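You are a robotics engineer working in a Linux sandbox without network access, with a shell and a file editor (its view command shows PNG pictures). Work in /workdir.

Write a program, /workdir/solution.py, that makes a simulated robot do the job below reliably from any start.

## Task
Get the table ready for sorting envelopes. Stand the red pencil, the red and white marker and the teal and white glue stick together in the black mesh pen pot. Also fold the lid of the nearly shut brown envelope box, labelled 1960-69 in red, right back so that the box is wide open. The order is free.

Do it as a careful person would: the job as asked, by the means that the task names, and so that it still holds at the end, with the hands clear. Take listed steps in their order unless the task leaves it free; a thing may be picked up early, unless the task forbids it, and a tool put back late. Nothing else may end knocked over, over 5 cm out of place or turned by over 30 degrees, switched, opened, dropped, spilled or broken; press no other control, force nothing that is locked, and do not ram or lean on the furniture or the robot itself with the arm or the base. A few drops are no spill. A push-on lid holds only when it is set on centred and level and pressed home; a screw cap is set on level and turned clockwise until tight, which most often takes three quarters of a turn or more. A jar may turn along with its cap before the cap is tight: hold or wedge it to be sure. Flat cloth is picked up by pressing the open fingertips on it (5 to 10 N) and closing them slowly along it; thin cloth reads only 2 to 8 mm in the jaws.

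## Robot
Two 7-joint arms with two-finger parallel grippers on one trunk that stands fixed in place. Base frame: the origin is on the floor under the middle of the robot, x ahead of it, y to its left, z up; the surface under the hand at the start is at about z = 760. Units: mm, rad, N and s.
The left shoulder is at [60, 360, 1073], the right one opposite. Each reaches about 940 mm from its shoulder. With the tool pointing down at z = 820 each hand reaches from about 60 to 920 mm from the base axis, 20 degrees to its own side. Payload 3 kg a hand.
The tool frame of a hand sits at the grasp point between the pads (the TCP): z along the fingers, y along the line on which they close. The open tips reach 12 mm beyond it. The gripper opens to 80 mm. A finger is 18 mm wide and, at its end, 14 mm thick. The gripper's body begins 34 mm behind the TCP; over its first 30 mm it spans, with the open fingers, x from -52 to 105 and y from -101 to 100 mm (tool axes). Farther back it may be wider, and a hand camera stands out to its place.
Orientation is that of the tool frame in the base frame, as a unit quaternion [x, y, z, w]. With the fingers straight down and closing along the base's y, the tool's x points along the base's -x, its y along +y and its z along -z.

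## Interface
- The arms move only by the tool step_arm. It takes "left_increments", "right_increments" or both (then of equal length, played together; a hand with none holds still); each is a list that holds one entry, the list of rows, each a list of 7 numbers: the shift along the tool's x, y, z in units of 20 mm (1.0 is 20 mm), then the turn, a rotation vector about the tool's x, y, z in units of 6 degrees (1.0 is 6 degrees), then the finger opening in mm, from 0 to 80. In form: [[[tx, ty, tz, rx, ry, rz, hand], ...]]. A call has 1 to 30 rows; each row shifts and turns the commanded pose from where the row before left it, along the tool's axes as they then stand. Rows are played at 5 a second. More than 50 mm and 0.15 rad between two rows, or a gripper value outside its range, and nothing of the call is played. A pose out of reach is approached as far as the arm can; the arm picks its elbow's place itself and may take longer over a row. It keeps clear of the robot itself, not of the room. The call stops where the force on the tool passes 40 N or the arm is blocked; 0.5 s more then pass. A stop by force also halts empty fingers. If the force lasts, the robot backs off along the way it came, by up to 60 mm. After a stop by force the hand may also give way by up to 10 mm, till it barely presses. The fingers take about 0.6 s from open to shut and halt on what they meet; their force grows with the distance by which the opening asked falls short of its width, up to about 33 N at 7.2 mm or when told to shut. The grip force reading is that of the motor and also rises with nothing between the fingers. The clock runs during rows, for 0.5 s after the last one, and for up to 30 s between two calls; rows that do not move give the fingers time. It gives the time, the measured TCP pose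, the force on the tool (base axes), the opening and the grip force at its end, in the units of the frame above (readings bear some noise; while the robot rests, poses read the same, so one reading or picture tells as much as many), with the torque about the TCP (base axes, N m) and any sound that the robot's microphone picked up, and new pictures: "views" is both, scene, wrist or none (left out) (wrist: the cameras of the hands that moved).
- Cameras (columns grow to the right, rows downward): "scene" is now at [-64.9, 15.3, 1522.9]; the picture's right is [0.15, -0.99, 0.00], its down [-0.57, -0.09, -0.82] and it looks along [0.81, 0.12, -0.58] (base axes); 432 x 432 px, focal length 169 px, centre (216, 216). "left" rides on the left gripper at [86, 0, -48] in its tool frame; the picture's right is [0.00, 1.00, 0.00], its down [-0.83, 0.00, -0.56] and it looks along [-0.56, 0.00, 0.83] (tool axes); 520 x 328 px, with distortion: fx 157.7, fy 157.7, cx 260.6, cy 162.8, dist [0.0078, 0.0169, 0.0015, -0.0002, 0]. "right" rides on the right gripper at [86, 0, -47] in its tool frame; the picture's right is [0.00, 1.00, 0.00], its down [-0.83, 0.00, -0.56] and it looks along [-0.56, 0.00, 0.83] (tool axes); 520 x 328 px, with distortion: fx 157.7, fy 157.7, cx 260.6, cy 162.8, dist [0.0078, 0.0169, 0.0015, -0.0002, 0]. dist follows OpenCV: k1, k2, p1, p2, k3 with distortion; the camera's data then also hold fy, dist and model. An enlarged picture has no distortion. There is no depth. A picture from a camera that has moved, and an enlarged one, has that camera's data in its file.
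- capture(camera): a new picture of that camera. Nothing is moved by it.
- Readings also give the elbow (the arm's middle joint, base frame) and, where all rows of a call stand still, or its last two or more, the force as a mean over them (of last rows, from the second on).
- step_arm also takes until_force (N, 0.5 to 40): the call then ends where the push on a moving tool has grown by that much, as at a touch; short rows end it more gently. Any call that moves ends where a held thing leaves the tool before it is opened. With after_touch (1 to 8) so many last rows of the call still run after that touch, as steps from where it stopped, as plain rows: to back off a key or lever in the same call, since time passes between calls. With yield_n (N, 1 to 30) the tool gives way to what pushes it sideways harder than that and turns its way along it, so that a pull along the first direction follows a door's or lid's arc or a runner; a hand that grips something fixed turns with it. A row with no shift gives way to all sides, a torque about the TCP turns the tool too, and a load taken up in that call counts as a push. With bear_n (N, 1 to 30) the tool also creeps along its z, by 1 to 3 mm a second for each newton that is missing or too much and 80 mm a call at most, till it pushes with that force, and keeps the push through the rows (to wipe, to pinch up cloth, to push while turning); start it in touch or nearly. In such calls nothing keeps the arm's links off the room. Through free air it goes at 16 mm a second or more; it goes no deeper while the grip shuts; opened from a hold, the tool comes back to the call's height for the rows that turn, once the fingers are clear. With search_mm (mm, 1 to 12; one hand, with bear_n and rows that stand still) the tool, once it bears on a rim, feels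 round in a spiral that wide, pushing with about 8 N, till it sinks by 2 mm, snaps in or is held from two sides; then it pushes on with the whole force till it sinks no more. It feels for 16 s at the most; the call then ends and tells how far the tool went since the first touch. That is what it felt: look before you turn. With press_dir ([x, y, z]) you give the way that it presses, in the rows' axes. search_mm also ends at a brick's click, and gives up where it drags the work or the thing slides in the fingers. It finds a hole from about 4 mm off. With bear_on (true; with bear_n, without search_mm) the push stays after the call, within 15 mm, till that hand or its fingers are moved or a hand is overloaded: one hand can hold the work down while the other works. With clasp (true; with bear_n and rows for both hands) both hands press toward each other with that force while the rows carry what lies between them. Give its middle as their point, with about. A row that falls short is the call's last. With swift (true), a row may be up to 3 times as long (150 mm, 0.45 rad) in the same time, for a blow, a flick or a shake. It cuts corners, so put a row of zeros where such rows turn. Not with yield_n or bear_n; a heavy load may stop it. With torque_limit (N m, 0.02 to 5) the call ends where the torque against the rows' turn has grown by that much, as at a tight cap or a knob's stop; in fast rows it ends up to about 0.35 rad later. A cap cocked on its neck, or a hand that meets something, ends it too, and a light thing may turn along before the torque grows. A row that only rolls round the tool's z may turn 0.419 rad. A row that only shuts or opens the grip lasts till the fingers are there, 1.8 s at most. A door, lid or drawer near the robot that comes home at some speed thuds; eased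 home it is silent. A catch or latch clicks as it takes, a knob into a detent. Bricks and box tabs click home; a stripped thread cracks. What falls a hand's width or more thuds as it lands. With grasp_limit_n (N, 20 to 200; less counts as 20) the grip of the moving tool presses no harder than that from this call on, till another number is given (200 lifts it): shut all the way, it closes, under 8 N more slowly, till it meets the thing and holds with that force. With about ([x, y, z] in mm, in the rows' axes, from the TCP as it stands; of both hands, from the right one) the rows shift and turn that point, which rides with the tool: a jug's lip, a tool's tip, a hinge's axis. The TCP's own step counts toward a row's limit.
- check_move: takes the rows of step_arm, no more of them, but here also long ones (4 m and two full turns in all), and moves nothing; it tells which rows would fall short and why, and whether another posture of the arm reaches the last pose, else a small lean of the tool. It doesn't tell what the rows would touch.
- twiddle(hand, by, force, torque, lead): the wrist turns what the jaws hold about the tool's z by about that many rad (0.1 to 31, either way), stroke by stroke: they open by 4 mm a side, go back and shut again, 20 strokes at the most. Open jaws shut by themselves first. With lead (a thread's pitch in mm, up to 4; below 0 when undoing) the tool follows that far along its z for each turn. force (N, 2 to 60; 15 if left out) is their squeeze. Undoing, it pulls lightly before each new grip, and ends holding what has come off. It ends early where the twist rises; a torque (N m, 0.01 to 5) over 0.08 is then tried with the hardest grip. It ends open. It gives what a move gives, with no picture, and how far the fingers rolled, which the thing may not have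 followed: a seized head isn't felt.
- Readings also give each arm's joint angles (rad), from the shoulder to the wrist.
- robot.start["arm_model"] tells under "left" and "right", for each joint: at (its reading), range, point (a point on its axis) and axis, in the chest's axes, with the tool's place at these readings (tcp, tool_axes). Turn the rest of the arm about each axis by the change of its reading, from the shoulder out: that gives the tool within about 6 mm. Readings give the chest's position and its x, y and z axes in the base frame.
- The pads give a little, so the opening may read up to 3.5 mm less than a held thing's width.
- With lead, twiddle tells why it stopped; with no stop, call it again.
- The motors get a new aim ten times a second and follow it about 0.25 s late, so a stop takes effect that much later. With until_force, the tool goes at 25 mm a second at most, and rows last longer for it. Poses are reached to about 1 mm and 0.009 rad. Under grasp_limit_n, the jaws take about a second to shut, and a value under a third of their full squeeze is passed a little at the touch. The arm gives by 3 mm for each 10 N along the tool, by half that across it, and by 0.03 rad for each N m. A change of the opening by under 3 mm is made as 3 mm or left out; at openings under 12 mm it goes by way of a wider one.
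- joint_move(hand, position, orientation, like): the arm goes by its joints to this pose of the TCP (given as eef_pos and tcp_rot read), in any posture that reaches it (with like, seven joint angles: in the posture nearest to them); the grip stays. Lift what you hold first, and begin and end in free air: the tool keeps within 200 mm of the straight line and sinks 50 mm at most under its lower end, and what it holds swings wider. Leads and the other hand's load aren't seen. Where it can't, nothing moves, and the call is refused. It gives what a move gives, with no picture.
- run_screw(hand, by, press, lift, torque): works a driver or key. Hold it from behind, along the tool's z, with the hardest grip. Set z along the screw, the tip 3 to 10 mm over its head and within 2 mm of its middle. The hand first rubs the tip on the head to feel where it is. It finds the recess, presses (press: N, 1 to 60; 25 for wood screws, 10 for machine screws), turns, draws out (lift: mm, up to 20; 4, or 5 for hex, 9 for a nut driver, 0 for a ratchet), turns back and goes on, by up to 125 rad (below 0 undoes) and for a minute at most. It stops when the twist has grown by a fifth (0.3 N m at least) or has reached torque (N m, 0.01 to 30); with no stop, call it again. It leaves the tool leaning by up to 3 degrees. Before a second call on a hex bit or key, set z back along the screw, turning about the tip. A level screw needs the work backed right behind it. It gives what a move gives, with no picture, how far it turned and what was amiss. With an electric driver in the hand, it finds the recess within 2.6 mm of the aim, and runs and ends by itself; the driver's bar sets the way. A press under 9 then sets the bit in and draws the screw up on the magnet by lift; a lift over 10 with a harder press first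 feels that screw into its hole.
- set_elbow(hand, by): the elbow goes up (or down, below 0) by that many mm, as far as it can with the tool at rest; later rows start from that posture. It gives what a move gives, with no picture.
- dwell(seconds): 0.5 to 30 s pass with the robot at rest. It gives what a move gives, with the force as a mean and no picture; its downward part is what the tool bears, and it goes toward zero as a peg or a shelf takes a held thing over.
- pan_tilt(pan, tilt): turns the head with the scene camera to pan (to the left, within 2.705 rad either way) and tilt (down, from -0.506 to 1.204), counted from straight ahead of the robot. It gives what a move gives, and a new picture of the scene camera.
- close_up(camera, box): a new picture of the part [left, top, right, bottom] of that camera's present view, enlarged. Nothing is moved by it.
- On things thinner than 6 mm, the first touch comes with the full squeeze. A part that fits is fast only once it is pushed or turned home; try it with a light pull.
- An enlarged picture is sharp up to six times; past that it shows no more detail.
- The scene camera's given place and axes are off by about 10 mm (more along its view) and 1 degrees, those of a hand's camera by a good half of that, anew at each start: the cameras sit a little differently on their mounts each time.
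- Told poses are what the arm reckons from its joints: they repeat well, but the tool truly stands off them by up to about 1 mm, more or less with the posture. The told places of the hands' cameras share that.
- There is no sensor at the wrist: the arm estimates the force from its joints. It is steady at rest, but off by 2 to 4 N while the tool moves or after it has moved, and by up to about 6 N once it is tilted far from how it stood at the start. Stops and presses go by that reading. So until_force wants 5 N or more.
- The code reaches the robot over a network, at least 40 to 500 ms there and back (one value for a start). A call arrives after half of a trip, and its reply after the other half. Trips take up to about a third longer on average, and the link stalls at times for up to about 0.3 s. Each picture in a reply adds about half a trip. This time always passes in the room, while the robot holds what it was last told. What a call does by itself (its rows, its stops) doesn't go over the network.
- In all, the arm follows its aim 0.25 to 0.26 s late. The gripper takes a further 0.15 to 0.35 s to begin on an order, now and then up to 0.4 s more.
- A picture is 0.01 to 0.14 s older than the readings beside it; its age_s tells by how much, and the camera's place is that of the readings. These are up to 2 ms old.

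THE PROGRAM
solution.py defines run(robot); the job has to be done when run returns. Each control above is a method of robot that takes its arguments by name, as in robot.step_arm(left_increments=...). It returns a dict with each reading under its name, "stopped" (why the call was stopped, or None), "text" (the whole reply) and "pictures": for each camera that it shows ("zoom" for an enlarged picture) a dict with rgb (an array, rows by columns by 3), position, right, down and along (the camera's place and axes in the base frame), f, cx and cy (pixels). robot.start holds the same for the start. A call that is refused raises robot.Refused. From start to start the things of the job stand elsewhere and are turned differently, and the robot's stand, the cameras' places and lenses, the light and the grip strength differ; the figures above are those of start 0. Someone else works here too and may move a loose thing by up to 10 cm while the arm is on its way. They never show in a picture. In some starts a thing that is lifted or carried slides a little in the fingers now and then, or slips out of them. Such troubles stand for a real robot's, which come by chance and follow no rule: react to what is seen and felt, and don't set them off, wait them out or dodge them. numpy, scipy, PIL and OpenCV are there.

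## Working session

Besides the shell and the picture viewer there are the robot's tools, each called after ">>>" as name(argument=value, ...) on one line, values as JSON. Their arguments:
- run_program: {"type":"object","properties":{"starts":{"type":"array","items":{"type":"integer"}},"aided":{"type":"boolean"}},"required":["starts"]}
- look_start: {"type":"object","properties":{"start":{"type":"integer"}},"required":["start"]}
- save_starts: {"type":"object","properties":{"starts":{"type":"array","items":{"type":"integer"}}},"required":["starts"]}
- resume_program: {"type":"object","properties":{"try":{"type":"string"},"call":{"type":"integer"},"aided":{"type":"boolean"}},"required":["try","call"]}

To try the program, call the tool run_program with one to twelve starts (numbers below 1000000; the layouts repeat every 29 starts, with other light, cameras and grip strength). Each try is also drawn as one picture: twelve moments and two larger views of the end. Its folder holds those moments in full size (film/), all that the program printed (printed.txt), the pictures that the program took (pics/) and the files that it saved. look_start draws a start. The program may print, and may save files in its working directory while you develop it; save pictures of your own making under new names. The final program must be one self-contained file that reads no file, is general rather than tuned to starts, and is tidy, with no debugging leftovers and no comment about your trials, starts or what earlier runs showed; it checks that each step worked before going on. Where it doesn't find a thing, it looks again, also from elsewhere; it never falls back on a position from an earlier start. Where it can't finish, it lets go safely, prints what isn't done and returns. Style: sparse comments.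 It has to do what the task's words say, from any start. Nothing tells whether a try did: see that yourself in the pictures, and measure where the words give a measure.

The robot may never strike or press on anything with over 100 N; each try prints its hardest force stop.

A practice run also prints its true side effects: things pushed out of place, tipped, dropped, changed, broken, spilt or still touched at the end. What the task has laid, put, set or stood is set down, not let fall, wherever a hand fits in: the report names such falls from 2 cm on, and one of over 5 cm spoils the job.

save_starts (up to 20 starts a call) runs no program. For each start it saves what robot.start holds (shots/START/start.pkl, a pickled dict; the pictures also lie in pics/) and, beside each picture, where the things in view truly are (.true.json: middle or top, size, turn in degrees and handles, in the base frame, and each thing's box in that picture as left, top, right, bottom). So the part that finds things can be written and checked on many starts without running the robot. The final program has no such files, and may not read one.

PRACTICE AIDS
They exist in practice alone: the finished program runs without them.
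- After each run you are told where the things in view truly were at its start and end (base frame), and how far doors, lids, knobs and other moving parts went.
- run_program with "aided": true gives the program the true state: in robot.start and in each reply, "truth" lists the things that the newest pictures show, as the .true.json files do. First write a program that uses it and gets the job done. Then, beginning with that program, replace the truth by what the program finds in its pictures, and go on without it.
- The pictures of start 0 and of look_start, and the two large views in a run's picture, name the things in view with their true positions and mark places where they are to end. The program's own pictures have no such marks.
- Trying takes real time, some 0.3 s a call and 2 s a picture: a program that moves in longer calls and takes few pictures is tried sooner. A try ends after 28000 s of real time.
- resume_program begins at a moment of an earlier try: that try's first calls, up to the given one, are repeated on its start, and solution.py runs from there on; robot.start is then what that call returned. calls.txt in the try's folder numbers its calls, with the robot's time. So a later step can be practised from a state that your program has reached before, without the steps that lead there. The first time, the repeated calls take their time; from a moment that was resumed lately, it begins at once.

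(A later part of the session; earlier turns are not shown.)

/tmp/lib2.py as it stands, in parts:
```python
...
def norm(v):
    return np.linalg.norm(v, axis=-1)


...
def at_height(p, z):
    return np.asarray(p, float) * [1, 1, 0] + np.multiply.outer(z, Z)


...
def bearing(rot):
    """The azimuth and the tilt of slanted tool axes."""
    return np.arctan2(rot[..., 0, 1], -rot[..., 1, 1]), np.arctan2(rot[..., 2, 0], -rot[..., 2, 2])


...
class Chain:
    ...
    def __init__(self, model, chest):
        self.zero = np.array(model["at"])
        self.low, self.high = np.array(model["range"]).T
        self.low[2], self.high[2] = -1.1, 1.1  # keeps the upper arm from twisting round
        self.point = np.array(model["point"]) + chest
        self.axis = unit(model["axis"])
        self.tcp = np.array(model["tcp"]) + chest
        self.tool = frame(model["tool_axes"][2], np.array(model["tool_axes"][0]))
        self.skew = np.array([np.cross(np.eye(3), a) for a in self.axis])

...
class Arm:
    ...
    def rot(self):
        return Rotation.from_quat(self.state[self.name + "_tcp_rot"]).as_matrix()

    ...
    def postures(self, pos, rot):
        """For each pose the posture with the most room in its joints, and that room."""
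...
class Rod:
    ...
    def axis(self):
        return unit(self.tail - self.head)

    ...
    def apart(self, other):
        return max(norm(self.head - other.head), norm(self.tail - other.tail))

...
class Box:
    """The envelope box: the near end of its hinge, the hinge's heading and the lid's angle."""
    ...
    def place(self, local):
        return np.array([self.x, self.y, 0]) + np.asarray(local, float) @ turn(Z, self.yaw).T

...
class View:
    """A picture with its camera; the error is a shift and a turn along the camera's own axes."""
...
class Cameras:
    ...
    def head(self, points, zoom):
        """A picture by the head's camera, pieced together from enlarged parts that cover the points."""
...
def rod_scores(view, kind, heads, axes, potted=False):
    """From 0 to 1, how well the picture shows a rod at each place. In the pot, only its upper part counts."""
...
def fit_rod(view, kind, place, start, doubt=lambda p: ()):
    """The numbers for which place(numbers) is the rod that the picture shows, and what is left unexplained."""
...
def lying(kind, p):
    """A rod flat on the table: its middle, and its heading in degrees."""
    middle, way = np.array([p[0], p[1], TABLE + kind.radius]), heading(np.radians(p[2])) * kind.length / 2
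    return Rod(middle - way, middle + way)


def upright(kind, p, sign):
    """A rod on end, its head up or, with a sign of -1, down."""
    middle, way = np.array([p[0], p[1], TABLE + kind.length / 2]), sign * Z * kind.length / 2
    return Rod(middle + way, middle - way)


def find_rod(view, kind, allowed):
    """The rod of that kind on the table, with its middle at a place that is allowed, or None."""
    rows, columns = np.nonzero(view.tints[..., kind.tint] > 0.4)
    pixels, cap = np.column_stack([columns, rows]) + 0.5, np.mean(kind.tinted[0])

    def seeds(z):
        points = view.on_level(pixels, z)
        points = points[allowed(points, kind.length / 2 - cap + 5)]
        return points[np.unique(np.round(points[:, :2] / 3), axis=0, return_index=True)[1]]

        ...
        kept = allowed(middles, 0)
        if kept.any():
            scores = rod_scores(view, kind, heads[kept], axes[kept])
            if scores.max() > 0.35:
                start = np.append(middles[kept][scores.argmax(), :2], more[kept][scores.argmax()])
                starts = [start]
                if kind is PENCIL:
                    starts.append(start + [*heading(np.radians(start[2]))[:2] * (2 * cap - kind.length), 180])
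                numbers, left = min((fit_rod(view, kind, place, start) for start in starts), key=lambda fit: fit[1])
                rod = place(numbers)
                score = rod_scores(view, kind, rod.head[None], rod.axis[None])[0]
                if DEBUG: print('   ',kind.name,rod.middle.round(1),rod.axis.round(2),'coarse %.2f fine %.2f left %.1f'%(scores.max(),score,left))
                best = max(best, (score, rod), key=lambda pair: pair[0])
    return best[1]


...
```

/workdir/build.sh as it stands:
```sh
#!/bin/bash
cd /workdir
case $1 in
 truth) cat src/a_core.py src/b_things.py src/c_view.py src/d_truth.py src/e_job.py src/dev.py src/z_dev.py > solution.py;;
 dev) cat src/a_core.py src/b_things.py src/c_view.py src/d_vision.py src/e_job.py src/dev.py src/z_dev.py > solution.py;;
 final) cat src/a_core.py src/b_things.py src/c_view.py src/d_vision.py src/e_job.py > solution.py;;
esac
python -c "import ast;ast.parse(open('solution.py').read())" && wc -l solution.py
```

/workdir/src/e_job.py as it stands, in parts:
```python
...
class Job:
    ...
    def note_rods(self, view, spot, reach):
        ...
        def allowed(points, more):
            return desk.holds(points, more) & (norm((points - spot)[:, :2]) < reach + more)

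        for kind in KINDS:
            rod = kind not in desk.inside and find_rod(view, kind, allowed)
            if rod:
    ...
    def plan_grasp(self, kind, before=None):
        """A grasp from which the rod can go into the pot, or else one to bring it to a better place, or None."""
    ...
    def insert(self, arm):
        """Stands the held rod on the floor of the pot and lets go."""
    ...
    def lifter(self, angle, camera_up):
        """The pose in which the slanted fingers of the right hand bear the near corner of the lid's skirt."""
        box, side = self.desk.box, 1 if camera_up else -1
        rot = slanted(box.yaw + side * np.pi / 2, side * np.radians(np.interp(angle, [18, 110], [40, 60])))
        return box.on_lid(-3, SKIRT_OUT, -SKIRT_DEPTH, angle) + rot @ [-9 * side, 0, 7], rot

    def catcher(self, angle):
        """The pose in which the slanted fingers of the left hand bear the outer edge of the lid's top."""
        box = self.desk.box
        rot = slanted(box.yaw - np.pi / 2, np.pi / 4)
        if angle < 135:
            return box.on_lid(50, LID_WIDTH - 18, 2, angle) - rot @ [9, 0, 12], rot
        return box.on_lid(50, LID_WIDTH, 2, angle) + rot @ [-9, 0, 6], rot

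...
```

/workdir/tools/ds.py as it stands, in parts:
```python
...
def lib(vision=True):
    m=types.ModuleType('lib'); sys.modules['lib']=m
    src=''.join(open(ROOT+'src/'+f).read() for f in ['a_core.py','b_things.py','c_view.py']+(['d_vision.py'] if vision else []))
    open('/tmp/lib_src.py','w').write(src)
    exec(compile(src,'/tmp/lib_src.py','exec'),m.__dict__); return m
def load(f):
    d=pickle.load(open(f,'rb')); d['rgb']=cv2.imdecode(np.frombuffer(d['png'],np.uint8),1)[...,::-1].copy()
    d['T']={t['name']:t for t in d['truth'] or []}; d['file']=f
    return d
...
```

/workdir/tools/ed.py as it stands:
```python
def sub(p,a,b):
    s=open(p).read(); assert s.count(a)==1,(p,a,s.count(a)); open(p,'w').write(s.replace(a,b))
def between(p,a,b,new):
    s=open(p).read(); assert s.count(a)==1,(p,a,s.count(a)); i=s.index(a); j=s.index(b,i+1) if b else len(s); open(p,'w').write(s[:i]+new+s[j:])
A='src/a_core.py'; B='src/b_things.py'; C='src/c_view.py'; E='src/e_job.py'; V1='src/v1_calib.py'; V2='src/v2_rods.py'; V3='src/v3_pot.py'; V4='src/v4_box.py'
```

View /workdir/view/m.png

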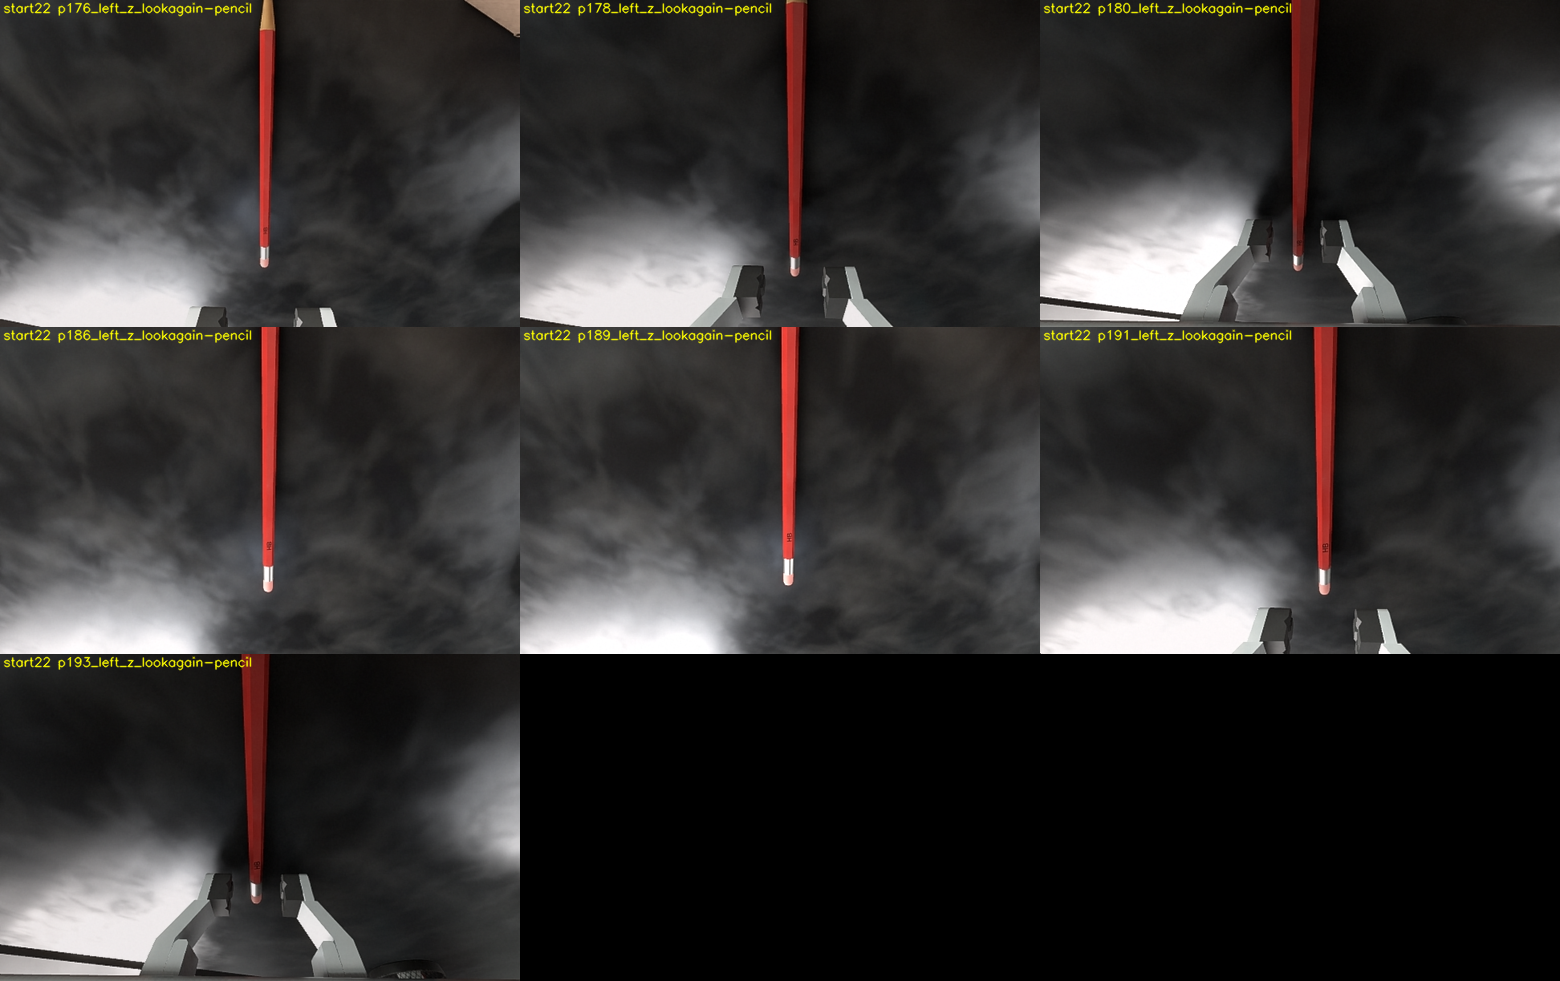

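```bash
cd /workdir && cat > tools/tla.py <<'EOF'
# look_again replay: tla.py files
import sys,time; sys.path.insert(0,'tools')
from ds import *
np.set_printoptions(precision=2,suppress=True,linewidth=200)
L=lib(); L.DEBUG=True
K={'glue':(L.GLUE,'glue stick'),'marker':(L.MARKER,'marker pen'),'pencil':(L.PENCIL,'pencil')}
for f in sys.argv[1:]:
    d=load(f); kind,name=K[f[:-4].split('-')[-1]]; t=d['T'][name]; c=np.array(t['centre']); v=L.View(d,d['err'][d['cam']])
    print(f[5:],c,t['yaw'])
    L.find_rod(v,kind,lambda p,m:L.norm((p-c)[:,:2])<30+m)
    true=L.lying(kind,[c[0],c[1],t['yaw']+180]); n,left=L.fit_rod(v,kind,L.partial(L.lying,kind),[c[0],c[1],t['yaw']+180]); r=L.lying(kind,n)
    print('     from truth',n,'left %.1f score %.2f'%(left,L.rod_scores(v,kind,r.head[None],r.axis[None])[0]))
EOF
python tools/tla.py runs/016_start22/p17[6-9]* runs/016_start22/p18*look* runs/016_start22/p19[0-4]*look* runs/016_start25/p1[78]*look*
```

```text
016_start22/p176_left_z_lookagain-pencil.pkl [ 570. -185.  764.] 22.0
    pencil [ 570.8 -184.1  763.8] [-0.92 -0.38  0.  ] coarse 0.92 fine 0.97 left 50.9
     from truth [ 570.81 -184.12  202.38] left 50.7 score 0.97
016_start22/p178_left_z_lookagain-pencil.pkl [ 570. -185.  764.] 22.0
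    pencil [ 571.3 -184.4  763.8] [-0.92 -0.38  0.  ] coarse 0.83 fine 0.89 left 43.0
     from truth [ 571.33 -184.36  202.37] left 43.0 score 0.89
016_start22/p180_left_z_lookagain-pencil.pkl [ 570. -185.  764.] 22.0
    pencil [ 578.4 -181.6  763.8] [0.92 0.38 0.  ] coarse 0.81 fine 0.80 left 27.8
     from truth [ 573.93 -183.41  202.37] left 28.1 score 0.80
016_start22/p186_left_z_lookagain-pencil.pkl [ 570. -185.  764.] 22.0
    pencil [ 572.6 -183.9  763.8] [-0.93 -0.38  0.  ] coarse 0.81 fine 0.81 left 48.8
     from truth [ 572.36 -184.02  202.32] left 49.0 score 0.80
016_start22/p189_left_z_lookagain-pencil.pkl [ 570. -185.  764.] 22.0
    pencil [ 572.4 -184.   763.8] [-0.93 -0.38  0.  ] coarse 0.79 fine 0.76 left 49.1
     from truth [ 572.43 -183.98  202.33] left 49.5 score 0.76
016_start22/p191_left_z_lookagain-pencil.pkl [ 570. -185.  764.] 22.0
    pencil [ 572.6 -183.5  763.8] [-0.93 -0.38  0.  ] coarse 0.75 fine 0.71 left 39.6
     from truth [ 572.39 -183.65  202.31] left 39.6 score 0.71
016_start22/p193_left_z_lookagain-pencil.pkl [ 570. -185.  764.] 22.0
    pencil [ 579.3 -181.1  763.8] [0.93 0.38 0.  ] coarse 0.70 fine 0.63 left 25.7
     from truth [ 573.89 -183.29  202.3 ] left 26.0 score 0.67
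016_start25/p175_left_z_lookagain-pencil.pkl [594.  33. 764.] 6.0
    pencil [594.4  34.  763.8] [-1.  -0.1  0. ] coarse 0.96 fine 0.94 left 44.4
     from truth [594.38  34.   185.61] left 44.4 score 0.94
016_start25/p177_left_z_lookagain-pencil.pkl [594.  33. 764.] 6.0
    pencil [601.5  34.4 763.8] [1.  0.1 0. ] coarse 0.88 fine 0.86 left 44.5
     from truth [594.12  33.62 185.6 ] left 46.8 score 0.88
016_start25/p185_right_z_lookagain-pencil.pkl [594.  33. 764.] 6.0
    pencil [595.   34.2 763.8] [-0.99 -0.1   0.  ] coarse 0.94 fine 0.92 left 49.6
     from truth [595.05  34.22 185.86] left 49.6 score 0.92
016_start25/p188_right_z_lookagain-pencil.pkl [594.  33. 764.] 6.0
    pencil [595.   34.5 763.8] [-0.99 -0.1   0.  ] coarse 0.96 fine 0.92 left 51.7
     from truth [594.96  34.47 185.95] left 51.7 score 0.92
```

```bash
cd /workdir && cat > tools/tplan.py <<'EOF'
# offline: reach of fixed poses and grasp plans on the 29 layouts
import sys,types,pickle,time,json,glob,numpy as np
src=''.join(open('src/'+f).read() for f in ['a_core.py','b_things.py','c_view.py','d_vision.py','e_job.py'])
L=types.ModuleType('lib'); sys.modules['lib']=L; open('/tmp/lib2.py','w').write(src); exec(compile(src,'/tmp/lib2.py','exec'),L.__dict__)
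np.set_printoptions(precision=2,suppress=True,linewidth=200)
class R: pass
for st in range(29):
    r=R(); r.start=pickle.load(open(f'shots/{st}/start.pkl','rb'))
    T={t['name']:t for f in glob.glob(f'shots/{st}/pics/*.true.json') for t in json.load(open(f))['things']}
    job=L.Job(r); d=job.desk
    lid=T['sixties envelope box lid']['pivot']
    d.box=L.Box(lid[0]-196,lid[1],0,18.2); d.pot=L.at_height(T['pen pot']['centre'],760)
    d.rods[L.GLUE]=L.upright(L.GLUE,T['glue stick']['centre'],1)
    for k,n in((L.MARKER,'marker pen'),(L.PENCIL,'pencil')): d.rods[k]=L.lying(k,[*T[n]['centre'][:2],T[n]['yaw']+180])
    out=[]
    for up in(False,True):
        p=[job.lifter(a,up) for a in(17,60,106)]; out.append('%.2f'%job.right.postures(np.array([x[0] for x in p]),np.array([x[1] for x in p]))[1].min())
    p=[job.catcher(a) for a in(113,140,170)]; out.append('%.2f'%job.left.postures(np.array([x[0] for x in p]),np.array([x[1] for x in p]))[1].min())
    for k in L.KINDS:
        g=job.plan_grasp(k)
        if g is None: out.append('NONE')
        else:
            q,room=g.arm.postures(g.pos,g.rot[None]); out.append(f"{g.arm.name[0]}{'D' if g.direct else ' relay'} t{np.degrees(L.bearing(g.rot)[1]):.0f} {room[0]:.2f} q5 {q[0,4]:.1f} q6 {q[0,5]:.1f}")
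        d.rods.pop(k); d.box.angle=180
    print(st,' | '.join(out))
EOF
python tools/tplan.py > /tmp/a.txt; cat > /tmp/e3.py <<'EOF'
import sys; sys.path.insert(0,'tools')
from ed import *
sub(A,"        self.low[2], self.high[2] = -1.1, 1.1  # keeps the upper arm from twisting round\n","        self.low[[2, 4, 5]], self.high[[2, 4]] = (-1.1, -2.4, -0.1), (1.1, 2.4)  # no twisted upper arm or flipped wrist\n")
sub(V2,'def find_rod(view, kind, allowed):\n    """The rod of that kind on the table, with its middle at a place that is allowed, or None."""','def find_rod(view, kind, allowed, last_axis=np.zeros(3)):\n    """The rod of that kind on the table, with its middle at a place that is allowed, or None."""')
sub(V2,'''                numbers, left = min((fit_rod(view, kind, place, start) for start in starts), key=lambda fit: fit[1])
                rod = place(numbers)
''','''                fits = [(place(numbers), left) for numbers, left in map(partial(fit_rod, view, kind, place), starts)]
                rod, left = min(fits, key=lambda fit: fit[1] * (1 - 0.1 * fit[0].axis @ last_axis))
''')
sub(E,'< reach + more)\n            if rod:\n                self.desk.rods[kind], self.last_seen[kind] = rod, rod.middle\n                return','< reach + more, before.axis)\n            if rod:\n                self.desk.rods[kind], self.last_seen[kind] = rod, rod.middle\n                return')
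sub(B,'''        return max(norm(self.head - other.head), norm(self.tail - other.tail))''','''        """How far their ends lie apart; lengthwise it counts half."""
        shifts = np.array([self.head - other.head, self.tail - other.tail])
        return norm(shifts - 0.5 * np.outer(shifts @ self.axis, self.axis)).max()''')
EOF
python /tmp/e3.py; sh tools/mk.sh; python tools/tplan.py > /tmp/b.txt; cat /tmp/b.txt; diff /tmp/a.txt /tmp/b.txt | grep '^<'
```

```text
0 0.80 | 0.66 | 0.95 | lD t0 0.47 q5 0.1 q6 0.4 | lD t44 0.77 q5 1.5 q6 0.7 | lD t44 0.71 q5 0.8 q6 1.0
1 0.83 | 0.74 | 0.91 | lD t0 0.58 q5 -0.1 q6 0.5 | lD t44 0.69 q5 1.7 q6 0.6 | rD t44 0.72 q5 -0.8 q6 1.2
2 0.83 | 0.74 | 0.91 | lD t0 0.65 q5 0.2 q6 0.5 | lD t44 0.66 q5 1.2 q6 0.8 | NONE
3 0.78 | 0.79 | 0.95 | lD t0 0.72 q5 0.1 q6 0.6 | rD t26 0.83 q5 -0.5 q6 0.8 | lD t44 0.78 q5 -0.7 q6 1.0
4 0.87 | 0.57 | 0.90 | lD t-25 0.40 q5 0.0 q6 0.9 | lD t44 0.85 q5 -0.3 q6 1.5 | rD t44 0.59 q5 -1.4 q6 0.5
5 0.91 | 0.85 | 0.81 | rD t25 0.77 q5 -0.8 q6 0.7 | lD t35 0.69 q5 -0.6 q6 1.1 | rD t44 0.73 q5 -0.5 q6 1.4
6 0.83 | 0.74 | 0.91 | rD t-25 0.67 q5 -0.1 q6 0.9 | rD t44 1.07 q5 -0.4 q6 1.2 | rD t44 0.90 q5 -1.1 q6 0.9
7 0.77 | 0.79 | 0.95 | lD t0 0.21 q5 -0.0 q6 0.3 | rD t35 1.05 q5 -0.4 q6 1.1 | lD t44 0.63 q5 -0.6 q6 1.0
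8 0.78 | 0.79 | 0.95 | lD t0 0.33 q5 -0.0 q6 0.3 | rD t44 0.47 q5 -1.4 q6 0.8 | l relay t-0 0.61 q5 0.3 q6 0.8
9 0.87 | 0.57 | 0.89 | rD t0 0.92 q5 -0.1 q6 0.8 | rD t44 0.98 q5 -1.1 q6 0.9 | lD t44 1.00 q5 -0.7 q6 1.2
10 0.83 | 0.74 | 0.91 | rD t0 0.83 q5 0.0 q6 0.9 | lD t44 0.90 q5 0.1 q6 1.5 | lD t44 1.02 q5 -1.0 q6 1.0
11 0.89 | 0.66 | 0.85 | rD t0 0.78 q5 -0.1 q6 0.7 | rD t44 0.91 q5 -0.6 q6 1.1 | rD t44 0.25 q5 2.2 q6 0.4
12 0.74 | 0.73 | 1.00 | rD t0 0.69 q5 0.0 q6 1.1 | rD t44 0.91 q5 -0.6 q6 1.2 | lD t26 0.56 q5 -1.1 q6 0.5
13 0.89 | 0.66 | 0.85 | rD t0 0.77 q5 0.0 q6 1.0 | rD t44 0.98 q5 -0.4 q6 1.3 | rD t44 0.87 q5 -0.4 q6 1.4
14 0.83 | 0.74 | 0.91 | lD t0 0.64 q5 0.2 q6 0.5 | rD t44 0.78 q5 1.5 q6 0.7 | lD t44 0.94 q5 -0.1 q6 1.2
15 0.83 | 0.73 | 0.91 | rD t25 0.72 q5 -0.5 q6 0.9 | lD t44 0.83 q5 -1.2 q6 0.9 | lD t44 0.87 q5 -0.5 q6 1.1
16 0.83 | 0.74 | 0.91 | rD t-25 0.74 q5 -0.4 q6 0.7 | rD t44 0.91 q5 -0.5 q6 1.3 | rD t44 0.83 q5 -0.9 q6 1.1
17 0.89 | 0.66 | 0.85 | lD t0 0.59 q5 0.2 q6 0.5 | rD t44 0.93 q5 -0.9 q6 1.0 | rD t44 1.00 q5 -1.0 q6 1.0
18 0.93 | 0.73 | 0.81 | rD t0 0.88 q5 -0.1 q6 0.8 | rD t44 0.94 q5 0.1 q6 1.4 | rD t44 0.74 q5 -0.8 q6 1.2
19 0.82 | 0.83 | 0.91 | lD t0 0.44 q5 -0.1 q6 0.4 | lD t44 0.63 q5 -1.4 q6 0.5 | rD t44 0.83 q5 -1.4 q6 0.7
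20 0.83 | 0.74 | 0.91 | rD t0 0.89 q5 0.0 q6 0.9 | lD t44 1.06 q5 -0.6 q6 1.2 | l relay t-0 0.80 q5 0.0 q6 0.8
21 0.80 | 0.66 | 0.95 | lD t0 0.41 q5 0.1 q6 0.4 | rD t44 1.07 q5 -0.5 q6 1.2 | lD t44 1.01 q5 -1.1 q6 0.9
22 0.87 | 0.80 | 0.87 | rD t25 0.63 q5 -1.0 q6 0.5 | rD t44 0.95 q5 0.2 q6 1.4 | rD t26 0.20 q5 -2.2 q6 0.3
23 0.80 | 0.66 | 0.95 | lD t0 0.44 q5 0.1 q6 0.4 | rD t44 0.62 q5 -1.7 q6 0.5 | rD t44 0.59 q5 -1.5 q6 0.5
24 0.80 | 0.66 | 0.95 | rD t0 0.65 q5 -0.1 q6 0.5 | rD t44 0.92 q5 -0.5 q6 1.2 | rD t44 0.86 q5 -1.1 q6 0.9
25 0.89 | 0.66 | 0.85 | lD t0 0.60 q5 0.1 q6 0.5 | rD t44 0.81 q5 1.4 q6 0.7 | l relay t0 0.61 q5 -0.2 q6 0.5
26 0.82 | 0.83 | 0.91 | rD t-25 0.54 q5 -0.3 q6 0.4 | rD t35 0.75 q5 -0.3 q6 1.0 | rD t44 0.76 q5 -1.0 q6 0.9
27 0.89 | 0.66 | 0.85 | lD t-25 0.88 q5 0.4 q6 0.9 | lD t44 0.75 q5 -0.4 q6 1.5 | lD t44 0.59 q5 -1.7 q6 0.5
28 0.87 | 0.80 | 0.87 | lD t0 0.50 q5 0.1 q6 0.4 | lD t44 0.79 q5 1.5 q6 0.7 | lD t44 0.98 q5 -0.5 q6 1.2
< 0 1.05 | 0.66 | 0.95 | lD t0 0.47 q5 0.1 q6 0.4 | lD t44 0.77 q5 1.5 q6 0.7 | lD t44 0.71 q5 0.8 q6 1.0
< 1 1.05 | 0.74 | 0.91 | lD t0 0.67 q5 -0.1 q6 0.5 | lD t44 0.80 q5 1.7 q6 0.5 | lD t44 0.61 q5 2.3 q6 0.4
< 2 1.05 | 0.74 | 0.91 | lD t0 0.83 q5 0.2 q6 0.5 | lD t44 0.66 q5 1.2 q6 0.8 | NONE
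< 3 0.99 | 0.80 | 0.95 | lD t0 1.01 q5 0.1 q6 0.6 | lD t26 0.68 q5 1.9 q6 0.1 | lD t44 0.78 q5 -0.7 q6 1.0
< 4 0.94 | 0.57 | 0.90 | lD t-25 0.40 q5 0.0 q6 0.9 | lD t44 0.85 q5 -0.3 q6 1.5 | rD t44 0.89 q5 -1.4 q6 0.5
< 5 1.05 | 0.85 | 0.81 | rD t25 1.06 q5 -0.7 q6 0.6 | lD t35 0.69 q5 -0.6 q6 1.1 | lD t44 0.73 q5 1.9 q6 0.5
< 6 1.05 | 0.74 | 0.91 | lD t0 0.65 q5 0.1 q6 0.5 | lD t44 0.65 q5 2.1 q6 0.5 | rD t44 0.90 q5 -1.1 q6 0.9
< 7 0.99 | 0.80 | 0.95 | lD t0 0.21 q5 -0.0 q6 0.3 | rD t35 1.05 q5 -0.4 q6 1.1 | lD t44 0.63 q5 -0.6 q6 1.0
< 8 0.99 | 0.80 | 0.95 | lD t0 0.33 q5 -0.0 q6 0.3 | lD t44 0.53 q5 -2.0 q6 0.6 | l relay t-0 0.61 q5 0.3 q6 0.8
< 9 0.95 | 0.57 | 0.89 | lD t0 0.65 q5 -0.1 q6 0.5 | rD t44 0.98 q5 -1.1 q6 0.9 | lD t44 1.00 q5 -0.7 q6 1.2
< 10 1.05 | 0.74 | 0.91 | rD t0 0.83 q5 0.0 q6 0.9 | lD t44 0.90 q5 0.1 q6 1.5 | lD t44 1.02 q5 -1.0 q6 1.0
< 11 1.04 | 0.66 | 0.85 | rD t0 1.08 q5 0.0 q6 0.7 | rD t44 0.91 q5 -0.6 q6 1.1 | rD t44 0.70 q5 2.2 q6 0.3
< 12 1.03 | 0.73 | 1.00 | rD t0 0.69 q5 0.0 q6 1.1 | lD t44 0.83 q5 2.0 q6 0.4 | lD t26 0.56 q5 -1.1 q6 0.5
< 13 1.04 | 0.66 | 0.85 | rD t0 0.77 q5 0.0 q6 1.0 | lD t44 0.76 q5 1.8 q6 0.5 | rD t44 0.87 q5 -0.4 q6 1.4
< 14 1.05 | 0.74 | 0.91 | lD t0 0.81 q5 0.2 q6 0.5 | rD t44 0.83 q5 1.5 q6 0.7 | lD t44 0.94 q5 -0.1 q6 1.2
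< 15 1.05 | 0.73 | 0.91 | rD t25 0.72 q5 -0.5 q6 0.9 | lD t44 0.83 q5 -1.2 q6 0.9 | lD t44 0.87 q5 -0.5 q6 1.1
< 16 1.05 | 0.74 | 0.91 | lD t0 0.77 q5 0.2 q6 0.5 | lD t44 0.70 q5 1.9 q6 0.5 | rD t44 0.83 q5 -0.9 q6 1.1
< 17 1.04 | 0.66 | 0.85 | lD t0 0.69 q5 -0.1 q6 0.5 | rD t44 0.93 q5 -0.9 q6 1.0 | rD t44 1.00 q5 -1.0 q6 1.0
< 18 1.06 | 0.73 | 0.81 | rD t0 1.03 q5 0.0 q6 0.8 | rD t44 0.94 q5 0.1 q6 1.4 | rD t44 0.74 q5 -0.8 q6 1.2
< 19 0.93 | 0.85 | 0.91 | lD t0 0.44 q5 -0.1 q6 0.4 | lD t44 0.89 q5 -1.4 q6 0.5 | rD t44 0.83 q5 -1.4 q6 0.7
< 20 1.05 | 0.74 | 0.91 | rD t0 0.89 q5 0.0 q6 0.9 | lD t44 1.06 q5 -0.6 q6 1.2 | l relay t-0 0.80 q5 0.0 q6 0.8
< 21 1.05 | 0.66 | 0.95 | lD t0 0.41 q5 0.1 q6 0.4 | rD t44 1.07 q5 -0.5 q6 1.2 | lD t44 1.01 q5 -1.1 q6 0.9
< 22 1.05 | 0.80 | 0.87 | rD t25 0.84 q5 -0.9 q6 0.5 | rD t44 0.95 q5 0.2 q6 1.4 | rD t35 0.21 q5 2.7 q6 0.3
< 23 1.05 | 0.66 | 0.95 | lD t0 0.44 q5 0.1 q6 0.4 | lD t44 0.66 q5 -2.2 q6 0.4 | rD t44 0.88 q5 -1.5 q6 0.5
< 24 1.05 | 0.66 | 0.95 | rD t0 0.84 q5 -0.1 q6 0.5 | rD t44 0.92 q5 -0.5 q6 1.2 | rD t44 0.86 q5 -1.1 q6 0.9
< 25 1.04 | 0.66 | 0.85 | lD t0 0.72 q5 0.1 q6 0.5 | rD t44 1.05 q5 1.4 q6 0.7 | l relay t0 1.03 q5 -0.0 q6 0.5
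< 26 0.93 | 0.86 | 0.91 | rD t-25 0.61 q5 -0.3 q6 0.4 | rD t35 0.75 q5 -0.3 q6 1.0 | rD t44 0.76 q5 -1.0 q6 0.9
< 27 1.04 | 0.66 | 0.85 | lD t-25 0.88 q5 0.4 q6 0.9 | lD t44 0.75 q5 -0.4 q6 1.5 | lD t44 0.87 q5 -1.7 q6 0.5
< 28 1.05 | 0.80 | 0.87 | lD t0 0.50 q5 0.1 q6 0.4 | lD t44 0.81 q5 1.5 q6 0.7 | lD t44 0.98 q5 -0.5 q6 1.2
```

```bash
cd /workdir && ./build.sh dev
```

```text
1501 solution.py
```

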